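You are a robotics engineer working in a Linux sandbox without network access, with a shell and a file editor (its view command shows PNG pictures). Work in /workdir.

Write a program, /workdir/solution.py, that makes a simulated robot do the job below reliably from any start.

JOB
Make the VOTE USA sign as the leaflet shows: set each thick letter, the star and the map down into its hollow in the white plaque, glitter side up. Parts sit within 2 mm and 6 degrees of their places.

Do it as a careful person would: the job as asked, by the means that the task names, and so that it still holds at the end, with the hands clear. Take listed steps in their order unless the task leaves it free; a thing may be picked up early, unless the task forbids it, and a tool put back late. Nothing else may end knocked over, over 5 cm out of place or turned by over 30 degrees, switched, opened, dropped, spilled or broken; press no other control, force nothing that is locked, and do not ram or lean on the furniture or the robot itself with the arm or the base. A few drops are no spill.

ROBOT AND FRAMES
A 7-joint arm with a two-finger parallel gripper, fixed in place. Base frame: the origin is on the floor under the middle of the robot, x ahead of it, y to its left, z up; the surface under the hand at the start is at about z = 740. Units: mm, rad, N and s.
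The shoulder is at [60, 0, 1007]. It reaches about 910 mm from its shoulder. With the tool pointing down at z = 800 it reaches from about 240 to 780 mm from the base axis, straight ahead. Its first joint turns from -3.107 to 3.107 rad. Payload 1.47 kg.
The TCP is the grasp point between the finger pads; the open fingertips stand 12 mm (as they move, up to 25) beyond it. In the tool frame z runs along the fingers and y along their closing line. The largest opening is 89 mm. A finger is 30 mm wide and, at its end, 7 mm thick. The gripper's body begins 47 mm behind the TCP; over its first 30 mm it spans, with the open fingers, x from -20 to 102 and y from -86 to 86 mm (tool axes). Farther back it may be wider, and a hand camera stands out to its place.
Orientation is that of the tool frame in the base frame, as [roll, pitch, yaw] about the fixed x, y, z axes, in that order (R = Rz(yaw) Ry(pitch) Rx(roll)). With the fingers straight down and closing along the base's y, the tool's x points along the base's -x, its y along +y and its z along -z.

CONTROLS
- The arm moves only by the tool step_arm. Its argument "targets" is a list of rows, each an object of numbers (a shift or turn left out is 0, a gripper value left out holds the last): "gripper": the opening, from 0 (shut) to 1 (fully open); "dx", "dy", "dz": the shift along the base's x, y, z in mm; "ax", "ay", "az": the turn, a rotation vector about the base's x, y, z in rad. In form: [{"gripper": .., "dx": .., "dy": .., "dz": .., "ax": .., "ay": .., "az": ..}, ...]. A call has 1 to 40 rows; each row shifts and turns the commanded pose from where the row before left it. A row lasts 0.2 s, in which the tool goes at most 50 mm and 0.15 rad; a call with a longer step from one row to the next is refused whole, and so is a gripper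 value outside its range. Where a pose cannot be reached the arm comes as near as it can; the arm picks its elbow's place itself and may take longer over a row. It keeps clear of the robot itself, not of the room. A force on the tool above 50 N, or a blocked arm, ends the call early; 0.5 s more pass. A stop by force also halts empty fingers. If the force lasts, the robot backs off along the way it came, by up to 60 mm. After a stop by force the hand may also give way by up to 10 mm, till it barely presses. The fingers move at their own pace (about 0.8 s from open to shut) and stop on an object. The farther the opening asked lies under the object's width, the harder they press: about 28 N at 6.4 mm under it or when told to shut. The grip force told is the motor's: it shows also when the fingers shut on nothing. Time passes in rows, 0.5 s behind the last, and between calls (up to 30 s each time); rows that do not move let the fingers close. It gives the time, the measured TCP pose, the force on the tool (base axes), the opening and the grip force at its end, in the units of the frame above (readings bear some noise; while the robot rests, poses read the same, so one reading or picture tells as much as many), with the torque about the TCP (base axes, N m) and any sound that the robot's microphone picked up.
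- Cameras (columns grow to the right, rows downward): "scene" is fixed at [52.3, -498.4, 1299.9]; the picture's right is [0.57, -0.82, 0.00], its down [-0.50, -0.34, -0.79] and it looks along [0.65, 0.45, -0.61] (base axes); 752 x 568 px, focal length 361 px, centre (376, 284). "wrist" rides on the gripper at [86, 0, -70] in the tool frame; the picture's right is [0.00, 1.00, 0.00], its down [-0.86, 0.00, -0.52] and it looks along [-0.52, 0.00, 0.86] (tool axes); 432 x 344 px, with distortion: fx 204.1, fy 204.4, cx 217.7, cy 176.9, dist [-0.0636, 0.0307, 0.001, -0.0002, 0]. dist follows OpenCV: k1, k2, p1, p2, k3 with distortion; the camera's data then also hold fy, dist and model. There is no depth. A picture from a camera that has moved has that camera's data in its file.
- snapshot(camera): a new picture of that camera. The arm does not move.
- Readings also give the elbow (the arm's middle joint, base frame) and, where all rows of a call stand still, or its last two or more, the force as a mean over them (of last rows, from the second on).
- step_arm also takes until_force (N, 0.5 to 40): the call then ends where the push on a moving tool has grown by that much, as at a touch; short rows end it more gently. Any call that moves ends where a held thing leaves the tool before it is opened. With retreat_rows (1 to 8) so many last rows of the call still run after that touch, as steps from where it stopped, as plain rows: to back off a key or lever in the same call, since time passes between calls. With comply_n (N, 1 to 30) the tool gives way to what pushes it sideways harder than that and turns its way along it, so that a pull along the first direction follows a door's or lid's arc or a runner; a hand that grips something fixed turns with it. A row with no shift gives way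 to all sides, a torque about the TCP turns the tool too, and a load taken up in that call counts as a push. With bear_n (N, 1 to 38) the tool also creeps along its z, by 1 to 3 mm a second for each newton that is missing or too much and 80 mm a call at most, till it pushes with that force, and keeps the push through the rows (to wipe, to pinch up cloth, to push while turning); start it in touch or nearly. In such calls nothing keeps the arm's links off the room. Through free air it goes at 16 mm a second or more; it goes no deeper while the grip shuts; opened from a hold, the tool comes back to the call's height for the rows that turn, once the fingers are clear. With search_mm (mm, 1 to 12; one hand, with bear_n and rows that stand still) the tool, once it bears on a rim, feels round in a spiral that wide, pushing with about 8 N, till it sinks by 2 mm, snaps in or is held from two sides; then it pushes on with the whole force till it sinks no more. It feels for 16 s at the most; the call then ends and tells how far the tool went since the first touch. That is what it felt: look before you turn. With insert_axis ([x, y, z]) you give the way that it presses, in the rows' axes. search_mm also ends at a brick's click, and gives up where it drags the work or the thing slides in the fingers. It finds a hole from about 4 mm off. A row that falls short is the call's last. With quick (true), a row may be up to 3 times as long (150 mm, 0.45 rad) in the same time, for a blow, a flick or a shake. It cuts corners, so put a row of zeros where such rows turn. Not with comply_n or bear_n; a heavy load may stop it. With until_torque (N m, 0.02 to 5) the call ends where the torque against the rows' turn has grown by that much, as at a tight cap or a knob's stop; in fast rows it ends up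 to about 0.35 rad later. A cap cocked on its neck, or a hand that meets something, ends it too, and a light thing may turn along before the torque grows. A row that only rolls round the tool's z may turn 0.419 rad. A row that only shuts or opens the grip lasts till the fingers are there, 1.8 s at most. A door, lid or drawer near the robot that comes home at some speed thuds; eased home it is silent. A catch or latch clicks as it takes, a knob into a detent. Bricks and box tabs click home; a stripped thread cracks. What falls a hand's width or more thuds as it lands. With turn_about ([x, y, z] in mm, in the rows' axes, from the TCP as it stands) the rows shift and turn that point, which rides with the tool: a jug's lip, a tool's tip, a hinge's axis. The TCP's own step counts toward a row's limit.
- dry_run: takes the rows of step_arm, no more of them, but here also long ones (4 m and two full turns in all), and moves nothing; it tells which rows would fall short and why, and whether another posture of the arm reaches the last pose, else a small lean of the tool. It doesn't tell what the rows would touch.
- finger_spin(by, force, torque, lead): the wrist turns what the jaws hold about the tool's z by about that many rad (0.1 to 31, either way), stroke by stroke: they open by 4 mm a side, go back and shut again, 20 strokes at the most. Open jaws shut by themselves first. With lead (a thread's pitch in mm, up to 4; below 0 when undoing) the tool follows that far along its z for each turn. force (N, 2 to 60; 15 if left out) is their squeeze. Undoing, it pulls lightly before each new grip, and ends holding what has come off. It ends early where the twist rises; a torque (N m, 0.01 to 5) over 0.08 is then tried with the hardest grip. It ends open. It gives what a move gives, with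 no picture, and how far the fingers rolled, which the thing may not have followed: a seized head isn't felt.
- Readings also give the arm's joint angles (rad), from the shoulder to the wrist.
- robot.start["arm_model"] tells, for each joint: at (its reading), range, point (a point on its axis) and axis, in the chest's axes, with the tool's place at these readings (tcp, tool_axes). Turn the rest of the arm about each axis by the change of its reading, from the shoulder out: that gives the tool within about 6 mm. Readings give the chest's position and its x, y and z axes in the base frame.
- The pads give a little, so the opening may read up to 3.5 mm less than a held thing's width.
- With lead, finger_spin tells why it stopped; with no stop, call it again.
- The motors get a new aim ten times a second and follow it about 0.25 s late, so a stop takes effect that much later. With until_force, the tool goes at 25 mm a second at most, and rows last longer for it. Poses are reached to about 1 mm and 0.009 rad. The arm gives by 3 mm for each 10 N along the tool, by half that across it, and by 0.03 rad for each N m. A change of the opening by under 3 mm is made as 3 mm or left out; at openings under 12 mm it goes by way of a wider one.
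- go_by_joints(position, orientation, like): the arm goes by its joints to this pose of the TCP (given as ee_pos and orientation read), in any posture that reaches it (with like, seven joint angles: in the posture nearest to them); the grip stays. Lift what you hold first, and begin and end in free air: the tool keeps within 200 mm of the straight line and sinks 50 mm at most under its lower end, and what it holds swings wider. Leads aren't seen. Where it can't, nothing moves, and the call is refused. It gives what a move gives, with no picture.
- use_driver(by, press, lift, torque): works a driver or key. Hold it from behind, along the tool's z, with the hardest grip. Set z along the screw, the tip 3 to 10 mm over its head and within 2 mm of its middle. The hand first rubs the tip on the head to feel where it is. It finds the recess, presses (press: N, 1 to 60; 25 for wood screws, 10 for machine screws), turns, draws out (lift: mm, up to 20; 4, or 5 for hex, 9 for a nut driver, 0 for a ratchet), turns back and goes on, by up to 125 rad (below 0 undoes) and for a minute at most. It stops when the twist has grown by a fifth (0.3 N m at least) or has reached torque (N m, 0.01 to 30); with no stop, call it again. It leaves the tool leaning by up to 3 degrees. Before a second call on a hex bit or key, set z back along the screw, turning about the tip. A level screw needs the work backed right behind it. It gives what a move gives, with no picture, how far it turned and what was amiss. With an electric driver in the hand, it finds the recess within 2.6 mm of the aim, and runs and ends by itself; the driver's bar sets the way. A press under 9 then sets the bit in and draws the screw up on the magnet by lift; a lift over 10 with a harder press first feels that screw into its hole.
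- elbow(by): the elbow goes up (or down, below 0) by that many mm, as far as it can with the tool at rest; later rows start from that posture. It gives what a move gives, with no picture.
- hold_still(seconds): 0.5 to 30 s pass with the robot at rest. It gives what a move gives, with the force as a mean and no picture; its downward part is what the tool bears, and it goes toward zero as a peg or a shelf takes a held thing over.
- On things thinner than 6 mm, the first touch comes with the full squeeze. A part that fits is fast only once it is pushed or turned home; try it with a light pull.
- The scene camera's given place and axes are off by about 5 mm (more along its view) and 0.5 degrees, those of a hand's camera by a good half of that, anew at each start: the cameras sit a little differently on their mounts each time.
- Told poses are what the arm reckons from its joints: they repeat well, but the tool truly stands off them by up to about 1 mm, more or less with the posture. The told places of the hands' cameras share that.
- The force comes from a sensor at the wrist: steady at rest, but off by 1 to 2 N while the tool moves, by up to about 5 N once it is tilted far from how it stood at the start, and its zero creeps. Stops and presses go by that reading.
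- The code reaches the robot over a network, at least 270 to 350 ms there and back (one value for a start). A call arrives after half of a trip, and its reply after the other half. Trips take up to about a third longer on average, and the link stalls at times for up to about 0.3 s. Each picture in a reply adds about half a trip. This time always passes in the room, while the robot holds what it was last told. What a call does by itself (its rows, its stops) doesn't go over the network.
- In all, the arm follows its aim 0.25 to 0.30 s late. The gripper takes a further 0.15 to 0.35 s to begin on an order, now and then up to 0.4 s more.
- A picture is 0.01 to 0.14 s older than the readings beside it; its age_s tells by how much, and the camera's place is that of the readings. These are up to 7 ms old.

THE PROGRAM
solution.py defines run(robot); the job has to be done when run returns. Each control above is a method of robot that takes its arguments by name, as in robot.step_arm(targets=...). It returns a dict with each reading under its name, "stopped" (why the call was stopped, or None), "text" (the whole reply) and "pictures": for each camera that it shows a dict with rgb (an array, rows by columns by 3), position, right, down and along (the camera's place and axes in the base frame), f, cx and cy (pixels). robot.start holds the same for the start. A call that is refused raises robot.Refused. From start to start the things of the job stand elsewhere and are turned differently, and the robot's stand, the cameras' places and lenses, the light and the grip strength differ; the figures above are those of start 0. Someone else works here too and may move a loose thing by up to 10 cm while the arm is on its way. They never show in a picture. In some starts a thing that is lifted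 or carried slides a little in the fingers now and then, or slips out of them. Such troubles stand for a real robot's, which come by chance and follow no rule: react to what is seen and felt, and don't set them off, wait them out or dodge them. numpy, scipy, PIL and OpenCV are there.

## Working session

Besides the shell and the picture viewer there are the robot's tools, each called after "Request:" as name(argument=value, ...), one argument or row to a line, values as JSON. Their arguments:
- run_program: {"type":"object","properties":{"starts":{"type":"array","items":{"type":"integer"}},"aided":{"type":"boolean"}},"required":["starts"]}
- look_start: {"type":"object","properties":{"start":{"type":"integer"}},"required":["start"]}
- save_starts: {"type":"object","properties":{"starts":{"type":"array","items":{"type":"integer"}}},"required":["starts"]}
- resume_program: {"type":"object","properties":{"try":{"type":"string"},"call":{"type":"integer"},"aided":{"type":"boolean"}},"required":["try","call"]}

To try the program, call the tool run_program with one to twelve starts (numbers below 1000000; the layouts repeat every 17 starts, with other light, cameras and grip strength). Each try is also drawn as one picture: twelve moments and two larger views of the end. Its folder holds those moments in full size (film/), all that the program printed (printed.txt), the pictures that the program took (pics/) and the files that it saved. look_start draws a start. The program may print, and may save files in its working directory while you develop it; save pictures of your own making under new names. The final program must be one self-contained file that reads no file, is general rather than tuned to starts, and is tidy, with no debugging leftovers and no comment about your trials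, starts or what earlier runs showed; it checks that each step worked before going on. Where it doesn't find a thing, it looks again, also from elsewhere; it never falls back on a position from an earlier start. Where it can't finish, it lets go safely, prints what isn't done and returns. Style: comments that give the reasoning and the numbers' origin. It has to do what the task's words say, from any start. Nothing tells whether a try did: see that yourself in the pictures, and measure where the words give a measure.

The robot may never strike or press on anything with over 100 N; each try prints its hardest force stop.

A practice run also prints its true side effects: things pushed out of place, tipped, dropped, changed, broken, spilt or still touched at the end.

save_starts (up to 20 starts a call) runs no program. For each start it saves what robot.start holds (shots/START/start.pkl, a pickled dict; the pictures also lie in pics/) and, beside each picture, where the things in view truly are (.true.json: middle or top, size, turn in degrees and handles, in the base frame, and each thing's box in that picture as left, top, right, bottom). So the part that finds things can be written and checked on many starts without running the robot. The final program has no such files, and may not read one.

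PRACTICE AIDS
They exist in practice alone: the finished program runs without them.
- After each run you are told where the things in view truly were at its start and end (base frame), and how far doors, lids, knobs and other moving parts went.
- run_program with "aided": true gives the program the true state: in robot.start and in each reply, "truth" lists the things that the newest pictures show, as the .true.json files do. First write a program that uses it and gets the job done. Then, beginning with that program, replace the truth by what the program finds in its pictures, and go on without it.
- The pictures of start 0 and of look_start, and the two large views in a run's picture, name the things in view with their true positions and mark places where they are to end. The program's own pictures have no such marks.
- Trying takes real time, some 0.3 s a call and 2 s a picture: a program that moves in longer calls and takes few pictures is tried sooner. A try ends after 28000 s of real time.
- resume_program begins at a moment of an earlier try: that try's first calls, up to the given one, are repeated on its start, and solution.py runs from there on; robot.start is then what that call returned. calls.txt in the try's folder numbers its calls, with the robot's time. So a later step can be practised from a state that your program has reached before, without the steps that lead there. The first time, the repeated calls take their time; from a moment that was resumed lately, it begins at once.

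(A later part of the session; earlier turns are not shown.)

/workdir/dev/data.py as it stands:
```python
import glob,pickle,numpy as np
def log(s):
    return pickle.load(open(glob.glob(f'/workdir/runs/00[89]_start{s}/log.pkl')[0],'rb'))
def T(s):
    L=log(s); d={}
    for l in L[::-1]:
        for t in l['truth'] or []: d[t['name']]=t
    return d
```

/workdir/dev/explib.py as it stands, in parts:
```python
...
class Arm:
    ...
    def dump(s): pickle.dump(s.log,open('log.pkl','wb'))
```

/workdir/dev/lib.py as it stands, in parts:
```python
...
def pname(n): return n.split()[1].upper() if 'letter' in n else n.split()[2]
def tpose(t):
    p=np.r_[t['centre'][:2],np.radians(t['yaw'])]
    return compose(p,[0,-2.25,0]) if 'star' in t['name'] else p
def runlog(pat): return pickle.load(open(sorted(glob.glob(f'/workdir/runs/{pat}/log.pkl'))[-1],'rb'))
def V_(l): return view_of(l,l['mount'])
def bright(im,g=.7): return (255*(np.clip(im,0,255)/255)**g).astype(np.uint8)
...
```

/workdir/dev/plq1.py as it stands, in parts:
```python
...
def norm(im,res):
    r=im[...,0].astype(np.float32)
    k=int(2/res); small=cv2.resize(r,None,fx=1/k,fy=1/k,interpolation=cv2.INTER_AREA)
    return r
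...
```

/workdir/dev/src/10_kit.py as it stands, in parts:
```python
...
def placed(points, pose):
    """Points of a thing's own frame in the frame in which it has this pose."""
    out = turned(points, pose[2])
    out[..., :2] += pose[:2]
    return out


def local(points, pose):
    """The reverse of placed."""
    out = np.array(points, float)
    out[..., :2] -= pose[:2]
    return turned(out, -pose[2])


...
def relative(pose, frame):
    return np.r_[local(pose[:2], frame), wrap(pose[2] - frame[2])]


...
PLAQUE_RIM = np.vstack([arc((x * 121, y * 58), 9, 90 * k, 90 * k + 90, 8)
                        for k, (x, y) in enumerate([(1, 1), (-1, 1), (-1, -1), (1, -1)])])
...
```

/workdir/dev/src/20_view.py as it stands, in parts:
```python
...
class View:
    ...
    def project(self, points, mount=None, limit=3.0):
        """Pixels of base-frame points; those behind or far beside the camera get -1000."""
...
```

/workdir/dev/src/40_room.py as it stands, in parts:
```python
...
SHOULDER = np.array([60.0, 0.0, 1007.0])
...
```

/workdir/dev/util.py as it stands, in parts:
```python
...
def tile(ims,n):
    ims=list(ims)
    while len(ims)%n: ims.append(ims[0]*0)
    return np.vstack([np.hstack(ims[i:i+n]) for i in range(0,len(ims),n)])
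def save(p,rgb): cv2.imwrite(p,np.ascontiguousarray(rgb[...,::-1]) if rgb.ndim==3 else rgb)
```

View /workdir/runs/022_start76/film.png

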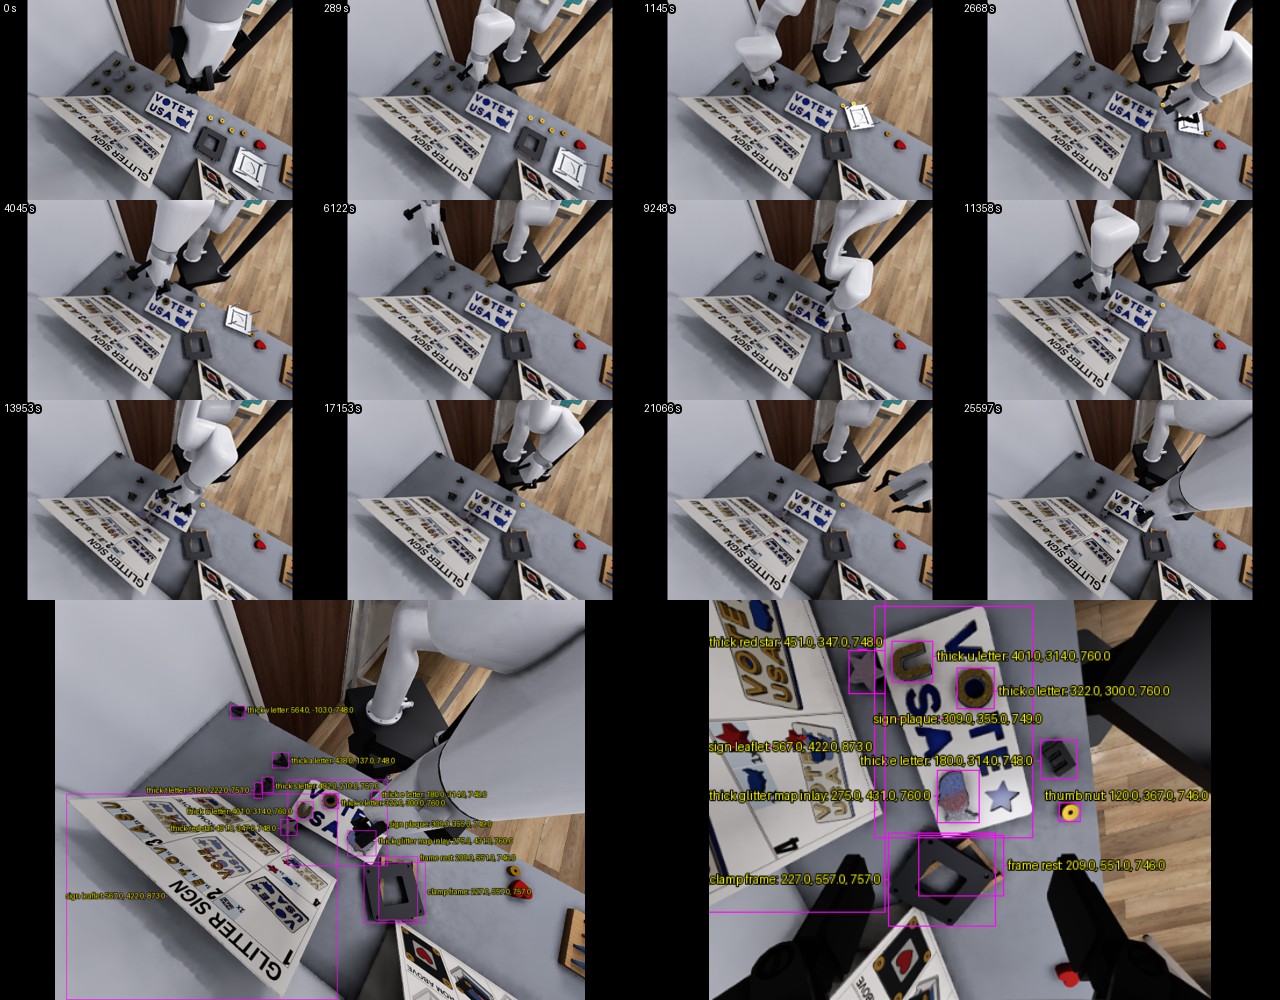

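```bash
cd /workdir/dev; grep -hE 'STOP|SLIP' ../runs/022_start*/notes.txt | grep -v 'changed by' | grep -v ' reach$' | cut -c1-250 | head -20; cat > t30.py <<'E'
from lib import *
import json
rooms=pickle.load(open('room.pkl','rb')); names={}
for n in range(17):
    tb=rooms[n][0]; t=T(n)
    pl=local(placed(PLAQUE_RIM,tpose(t['sign plaque'])),tb); lo=[local(np.array(v['centre'][:2]),tb)[0] for k,v in t.items() if 'thick' in k]
    print(n,'plaque u %.0f..%.0f v %.0f..%.0f'%(pl[:,0].min(),pl[:,0].max(),pl[:,1].min(),pl[:,1].max()),'parts min u %.0f'%min(lo),'leaflet',relative(rooms[n][1],tb)[:2].round(),'shoulder',local(SHOULDER[:2],tb).round())
for f in sorted(glob.glob('/workdir/shots/*/pics/*.true.json')+glob.glob('/workdir/shots/*/*.true.json')):
    n=int(f.split('/')[3])%17; d=json.load(open(f)); d=d if isinstance(d,list) else d.get('things',d)
    for t in d:
        if 'thick' in t['name'] or 'sign' in t['name']: continue
        names.setdefault(t['name'],[]).append(np.r_[local(np.array(t['centre'][:2]),rooms[n][0]),t['centre'][2],t.get('size',[0,0,0])])
for k,v in names.items(): v=np.array(v); print(k,len(v),v.min(0).round(),v.max(0).round())
E
python3 t30.py
```

```text
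 1322 SLIP T go/travel/insert [477.   237.5  832.     2.38   0.  ] 26.4 stopped in row 15: the held thing left the tool; the commanded pose is now the measured one
 6977 SLIP S go/travel/set_down [470.9  247.5  831.7   -0.63   0.  ] 32.8 stopped in row 6: the held thing left the tool; the commanded pose is now the measured one
25472 SLIP map lift_to/lift/pick [377.6  144.2  831.7    0.28   0.  ] 29.6 stopped in row 6: the held thing left the tool; the commanded pose is now the measured one
 2238 SLIP U lift_to/lift/retrieve [361.1  -98.2  807.8   -2.62  -0.2 ] 10.4 stopped in row 3: the held thing left the tool; the commanded pose is now the measured one
 2299 SLIP U lift_to/lift/retrieve [358.   -99.2  808.5    0.52   0.2 ] 25.9 stopped in row 3: the held thing left the tool; the commanded pose is now the measured one
 2838 SLIP A lift_to/lift/retrieve [445.9  -37.3  818.1   -0.    -0.35] 28.1 stopped in row 3: the held thing left the tool; the commanded pose is now the measured one
0 plaque u -602..-329 v 117..280 parts min u -368 leaflet [-375.  299.] shoulder [-486. -259.]
1 plaque u -590..-326 v 134..277 parts min u -377 leaflet [-375.  299.] shoulder [-539. -310.]
2 plaque u -724..-440 v 71..274 parts min u -396 leaflet [-395.  302.] shoulder [-442. -359.]
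3 plaque u -627..-359 v 97..247 parts min u -467 leaflet [-323.  296.] shoulder [-338. -359.]
4 plaque u -591..-331 v 128..262 parts min u -500 leaflet [-452.  284.] shoulder [-337. -259.]
5 plaque u -658..-385 v 9..175 parts min u -338 leaflet [-423.  280.] shoulder [-337. -258.]
6 plaque u -621..-455 v 4..278 parts min u -367 leaflet [-375.  301.] shoulder [-536. -359.]
7 plaque u -628..-368 v 148..283 parts min u -357 leaflet [-374.  299.] shoulder [-489. -259.]
8 plaque u -709..-439 v 91..248 parts min u -469 leaflet [-431.  284.] shoulder [-490. -260.]
9 plaque u -654..-373 v 90..278 parts min u -367 leaflet [-344.  300.] shoulder [-544. -359.]
10 plaque u -586..-326 v 126..260 parts min u -311 leaflet [-376.  299.] shoulder [-390. -310.]
11 plaque u -541..-276 v 129..275 parts min u -451 leaflet [-422.  300.] shoulder [-541. -259.]
12 plaque u -591..-331 v 126..261 parts min u -519 leaflet [-385.  304.] shoulder [-531. -192.]
13 plaque u -574..-312 v 140..278 parts min u -466 leaflet [-385.  302.] shoulder [-487. -310.]
14 plaque u -603..-337 v 95..242 parts min u -391 leaflet [-378.  297.] shoulder [-479. -192.]
15 plaque u -604..-341 v 122..264 parts min u -363 leaflet [-353.  302.] shoulder [-541. -358.]
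16 plaque u -598..-314 v 64..271 parts min u -258 leaflet [-366.  295.] shoulder [-389. -310.]
clamp frame 6 [-819.  204.  757.  120.  120.   10.] [-818.  206.  757.  120.  120.   10.]
thumb nut 10 [-944.   69.  746.   25.   25.   12.] [-770.   89.  746.   25.   25.   12.]
frame rest 2 [-819.  204.  746.   90.  132.   12.] [-819.  204.  746.   90.  132.   12.]
```

```bash
cd /workdir/dev; cat > t31.py <<'E'
from lib import *
import os,gc
S=pickle.load(open('fallen.pkl','rb')) if os.path.exists('fallen.pkl') else []
for run in sorted(d.split('/')[-2] for d in glob.glob('/workdir/runs/'+sys.argv[1]+'/log.pkl')):
    L=runlog(run); seen={}
    for i,l in enumerate(L):
        if 'fallen' in l:
            name,n,centre=l['fallen']; ls=L[i-n+1:i+1]
            t=[t for x in ls for t in x['truth'] or [] if 'thick' in t['name'] and pname(t['name'])==name]
            if not t or np.linalg.norm(np.array(t[0]['centre'][:2])-centre[:2])>115: continue
            key=(name,round(t[0]['centre'][0]/8),round(t[0]['centre'][1]/8),round(t[0]['tilt']/10)); seen[key]=seen.get(key,0)+1
            if seen[key]<=(2 if t[0]['tilt']>60 else 1): S.append(dict(run=run,i=i,name=name,centre=centre,ls=ls,t=t[0]))
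    del L; gc.collect()
pickle.dump(S,open('fallen.pkl','wb')); print(len(S),[(s['name'],s['t']['tilt']) for s in S if s['t']['tilt']>60])
E
rm -f fallen.pkl; python3 t31.py '02[0-2]*'; rm ../runs/022_start*/log.pkl; cat > t32.py <<'E'
from lib import *
S=[s for s in pickle.load(open('fallen.pkl','rb')) if s['t']['tilt']>60]; ims=[]; done=set()
for s in S:
    if (s['run'],s['name'],s['t']['tilt']) in done: continue
    done.add((s['run'],s['name'],s['t']['tilt']))
    for l in s['ls'][:4]+[None]*(4-len(s['ls'])):
        if l is None: ims.append(np.zeros((200,200,3),np.uint8)); continue
        v=V_(l); q=v.project(np.array(s['t']['centre'])); im=cv2.resize(cv2.getRectSubPix(bright(v.rgb),(90,90),tuple(map(float,q))),(200,200),interpolation=cv2.INTER_CUBIC)
        cv2.putText(im,'%s %d'%(s['name'],s['t']['tilt']),(3,15),0,.5,(255,0,0)); ims.append(im)
save('a.png',tile(ims,8))
E
python3 t32.py
```

```text
62 [('T', 180), ('T', 90), ('T', 90), ('U', 180), ('U', 180), ('A', 90), ('A', 90), ('E', 90), ('E', 90), ('U', 180), ('U', 180), ('A', 148), ('A', 148), ('E', 90), ('E', 90), ('A', 180), ('A', 180), ('E', 90), ('E', 90), ('T', 180), ('T', 180), ('star', 129), ('star', 129)]
```

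View /workdir/dev/a.png

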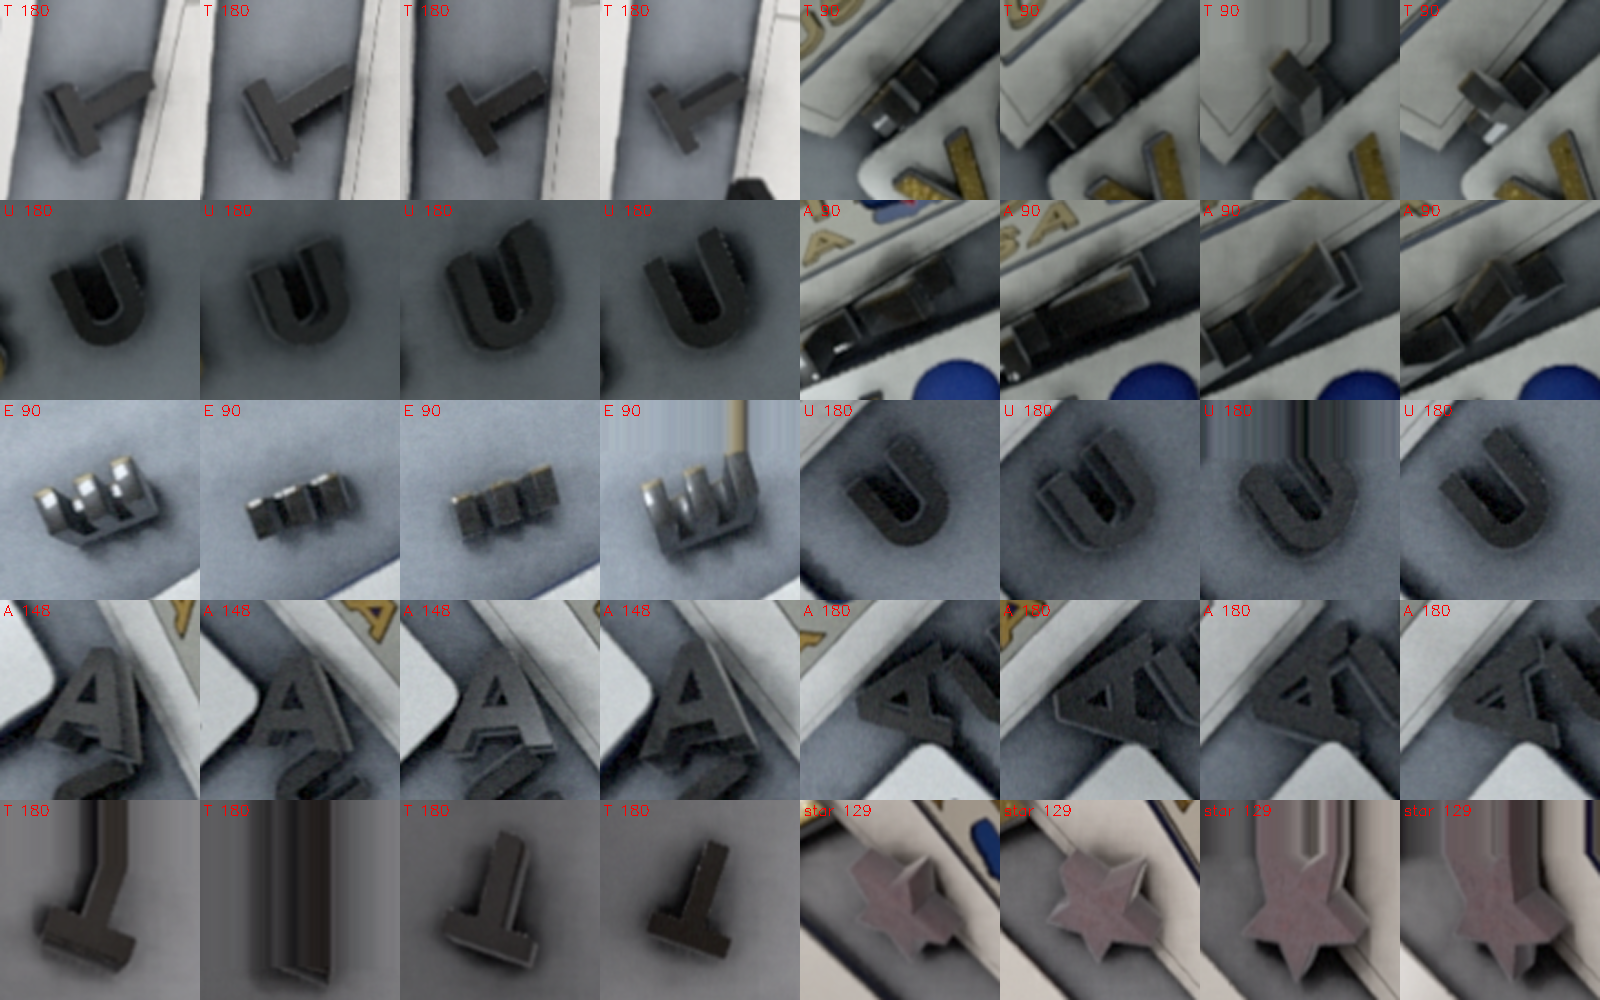

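```bash
cd /workdir; ls; ls dev dev/src; wc -l dev/src/*; cat dev/build.sh; cat dev/src/00_head.py dev/src/99_debug.py
```

```text
__pycache__
dev
pics
runs
shots
solution.py
start0
dev:
a.png
av.pkl
b.png
build.sh
c.png
cal.pkl
data.py
drops.py
droptest.py
droptest2.py
e1.py
e2.py
e3.py
e4.py
e5.py
ed.py
explib.py
fallen.pkl
hand.py
kin.py
lib.py
mock.py
parts1.py
parts2.py
plq.pkl
plq0.py
plq1.py
plq2.pkl
plq2.py
room.pkl
sc0.png
sc1.png
sc2.png
src
sum.sh
t1.py
t10.py
t11.py
t12.py
t13.py
t14.py
t15.py
t16.py
t17.py
t18.py
t19.py
t1b.py
t2.py
t20.py
t21.py
t22.py
t23.py
t24.py
t25.py
t26.py
t27.py
t28.py
t29.py
t3.py
t30.py
t31.py
t32.py
t4.py
t5.py
t6.py
t7.py
t8.py
t9.py
touch.pkl
util.py
ws.png

dev/src:
00_head.py
10_kit.py
20_view.py
30_plaque.py
40_room.py
50_parts.py
60_plan.py
70_arm.py
80_job.py
99_debug.py
   18 dev/src/00_head.py
  175 dev/src/10_kit.py
  234 dev/src/20_view.py
   36 dev/src/30_plaque.py
   94 dev/src/40_room.py
  132 dev/src/50_parts.py
  241 dev/src/60_plan.py
  131 dev/src/70_arm.py
  684 dev/src/80_job.py
   74 dev/src/99_debug.py
 1819 total
cd /workdir/dev; if [ "$1" = final ]; then cat src/[0-8]*.py > ../solution.py; else cat src/*.py > ../solution.py; fi; python3 -m py_compile ../solution.py
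"""Make the VOTE USA sign: set nine thick parts into their hollows in the white plaque.

The wrist camera is first calibrated on the plaque itself, and the table, the walls and the
standing leaflet are measured, because the hand has to work close to all of them. Then, in the
leaflet's order, each part is found, gripped upright across its height, carried low to its
hollow, set down by touch and checked by eye. A part that cannot be gripped that way where it
lies is first brought to a roomy spot. Units are mm, rad and N; poses on the table are
[x, y, yaw] in the base frame.
"""
import collections
import functools
import itertools

import cv2
import numpy as np
from scipy import ndimage
from scipy.spatial.transform import Rotation


import pickle, time, sys, traceback, inspect
np.set_printoptions(suppress=True, precision=2, linewidth=200)
LOG=[]; OUT=open('notes.txt','w'); CTX={}
def note(*a):
    j=CTX.get('job')
    print('%5.0f'%(j.arm.reading['time'] if j else 0),*[round(float(x),2) if isinstance(x,(float,np.floating)) else x for x in a],file=OUT,flush=True)
def callers(n=3): 
    f=sys._getframe(2); o=[]
    while f and len(o)<n:
        if f.f_code.co_name not in('g','<genexpr>'): o.append(f.f_code.co_name)
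        f=f.f_back
    return '/'.join(o)
def look(self):
    r=self.robot.snapshot(camera='wrist'); j=CTX['job']
    tag=callers()
    LOG.append(dict(tag=tag,pic=r['pictures']['wrist'],truth=r.get('truth'),mount=self.mount,r={k:v for k,v in self.reading.items() if k not in('pictures','truth')},hold=j.hold and (j.hold.part.name,)+tuple(j.hold[1:]),top=j.top,plaque=j.plaque,seated=[p.name for p in j.seated],loose={p.name:tuple(s) for p,s in j.loose.items()},room=j.room and (j.room.table,j.room.z,j.room.leaflet)))
    note('#%d'%(len(LOG)-1),tag,self.pose)
    return View(r['pictures']['wrist'], self.mount, (self.position, self.rotation, self.opening))
Arm.look=look
_move=Arm.move
def move(self,goal,*a,**k):
    c=callers(3); j=CTX['job']; CTX['n']=CTX.get('n',0)+c.startswith('settle')
    if 'lower_to/insert' in c and j.hold: CTX['s']=turned((self.position+self.rotation@j.hold.origin)[:2]-j.home(j.hold.part)[:2],-self.pose[3])
    try: ok=_move(self,goal,*a,**k)
    except Slipped:
        note('SLIP',j.hold and j.hold.part.name,c,self.pose,self.opening,self.reading['stopped']); raise
    st=self.reading['stopped'] or ''
    if 'leant' in self.reading['text']: note('STOP LEANT',c,self.pose,self.reading['joint angles'],[x for x in self.reading['text'].split('\n') if 'leant' in x])
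    if 'lower_to/insert' in c and k.get('step')==1 and j.hold:
        p=self.position+self.rotation@j.hold.origin; h=j.home(j.hold.part); yaw=self.pose[3]+j.hold.heading
        per=2*np.pi/j.hold.part.symmetry
        note('TOUCH',j.hold.part.name,'%.2f %.2f %.2f %.2f'%(*turned(p[:2]-h[:2],-self.pose[3]),np.degrees((yaw-h[2]+per/2)%per-per/2),p[2]-j.top+6),CTX.pop('n',0),'hold %.2f %.2f %.2f %.4f'%(*j.hold.origin,j.hold.heading),'' if 'changed by' in st else st[:200] or 'NOSTOP')
    elif not ok and not ('changed by' in st and ('feel' in c or 'set_down' in c)): note('STOP',c,self.pose-goal,self.reading['force'],self.opening,st[:200],'reach' if 'out of reach' in self.reading['text'] else '')
    if c.startswith('drag'): note('  dragmove',self.pose-goal,self.reading['force'])
    return ok
Arm.move=move
def spy(name,show=lambda r:r,quiet=lambda r:False):
    if not hasattr(Job,name): return
    f=getattr(Job,name)
    def g(self,*a,**k):
        r=f(self,*a,**k)
        if not quiet(r): note('  ',name,*[x.name for x in a if isinstance(x,Part)],show(r))
        return r
    setattr(Job,name,g)
_fit=fit_part
def fit_part(views,part,*a,**k):
    r=_fit(views,part,*a,**k); c=callers(1); j=CTX['job']
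    if c=='recognise': CTX.setdefault('f',[]).append('%s%.2f'%(part.name,r.share))
    else: note('   fit',c,part.name,relative(r.pose,j.arm.pose[[0,1,3]])*[1,1,57.3],r.top-j.top,r.share)
    return r
_fh=fit_hold
def fit_hold(views,hold):
    r=_fh(views,hold); note('   hold',r.origin-hold.origin,57.3*(r.heading-hold.heading)); return r
spy('recognise',lambda r:(len(r),' '.join(CTX.pop('f',[]))))
for n in 'check_again pick insert is_seated shift set_down setting_grip shifting_grip rescue retrieve drag dragging_way'.split(): spy(n)
spy('feel',lambda r:r and r-CTX['job'].top); spy('track_plaque',quiet=lambda r:r); spy('travel',quiet=lambda r:r); spy('locate',quiet=lambda r:r)
_sf=spot_fallen
def spot_fallen(views,part,centre,z,th):
    r=_sf(views,part,centre,z,th); t=[t for l in LOG[-len(views):] for t in l['truth'] or [] if 'thick' in t['name'] and (' %s letter'%part.name.lower() in t['name'] or part.name in t['name'])]
    LOG[-1]['fallen']=(part.name,len(views),centre)
    note('FALLEN',part.name,t and (t[0]['centre'],t[0]['yaw'],t[0]['tilt']),*['(%.0f %.0f %.0f y%.0f l%.0f s%.2f)'%(*s.pose[:2],s.top-8,np.degrees(s.pose[2]),57*np.linalg.norm(s.lean),s.share) for s in r[:3]]); return r
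spot_fallen=spot_fallen
_init=Job.__init__
def init(self,robot):
    CTX['job']=self; _init(self,robot)
Job.__init__=init
_run=run
def run(robot):
    try: _run(robot)
    except Exception: traceback.print_exc(); traceback.print_exc(file=OUT)
    finally:
        j=CTX['job']; note('END',''.join(p.name for p in j.seated),j.top,'cpu',time.process_time())
        pickle.dump(LOG,open('log.pkl','wb'))
```

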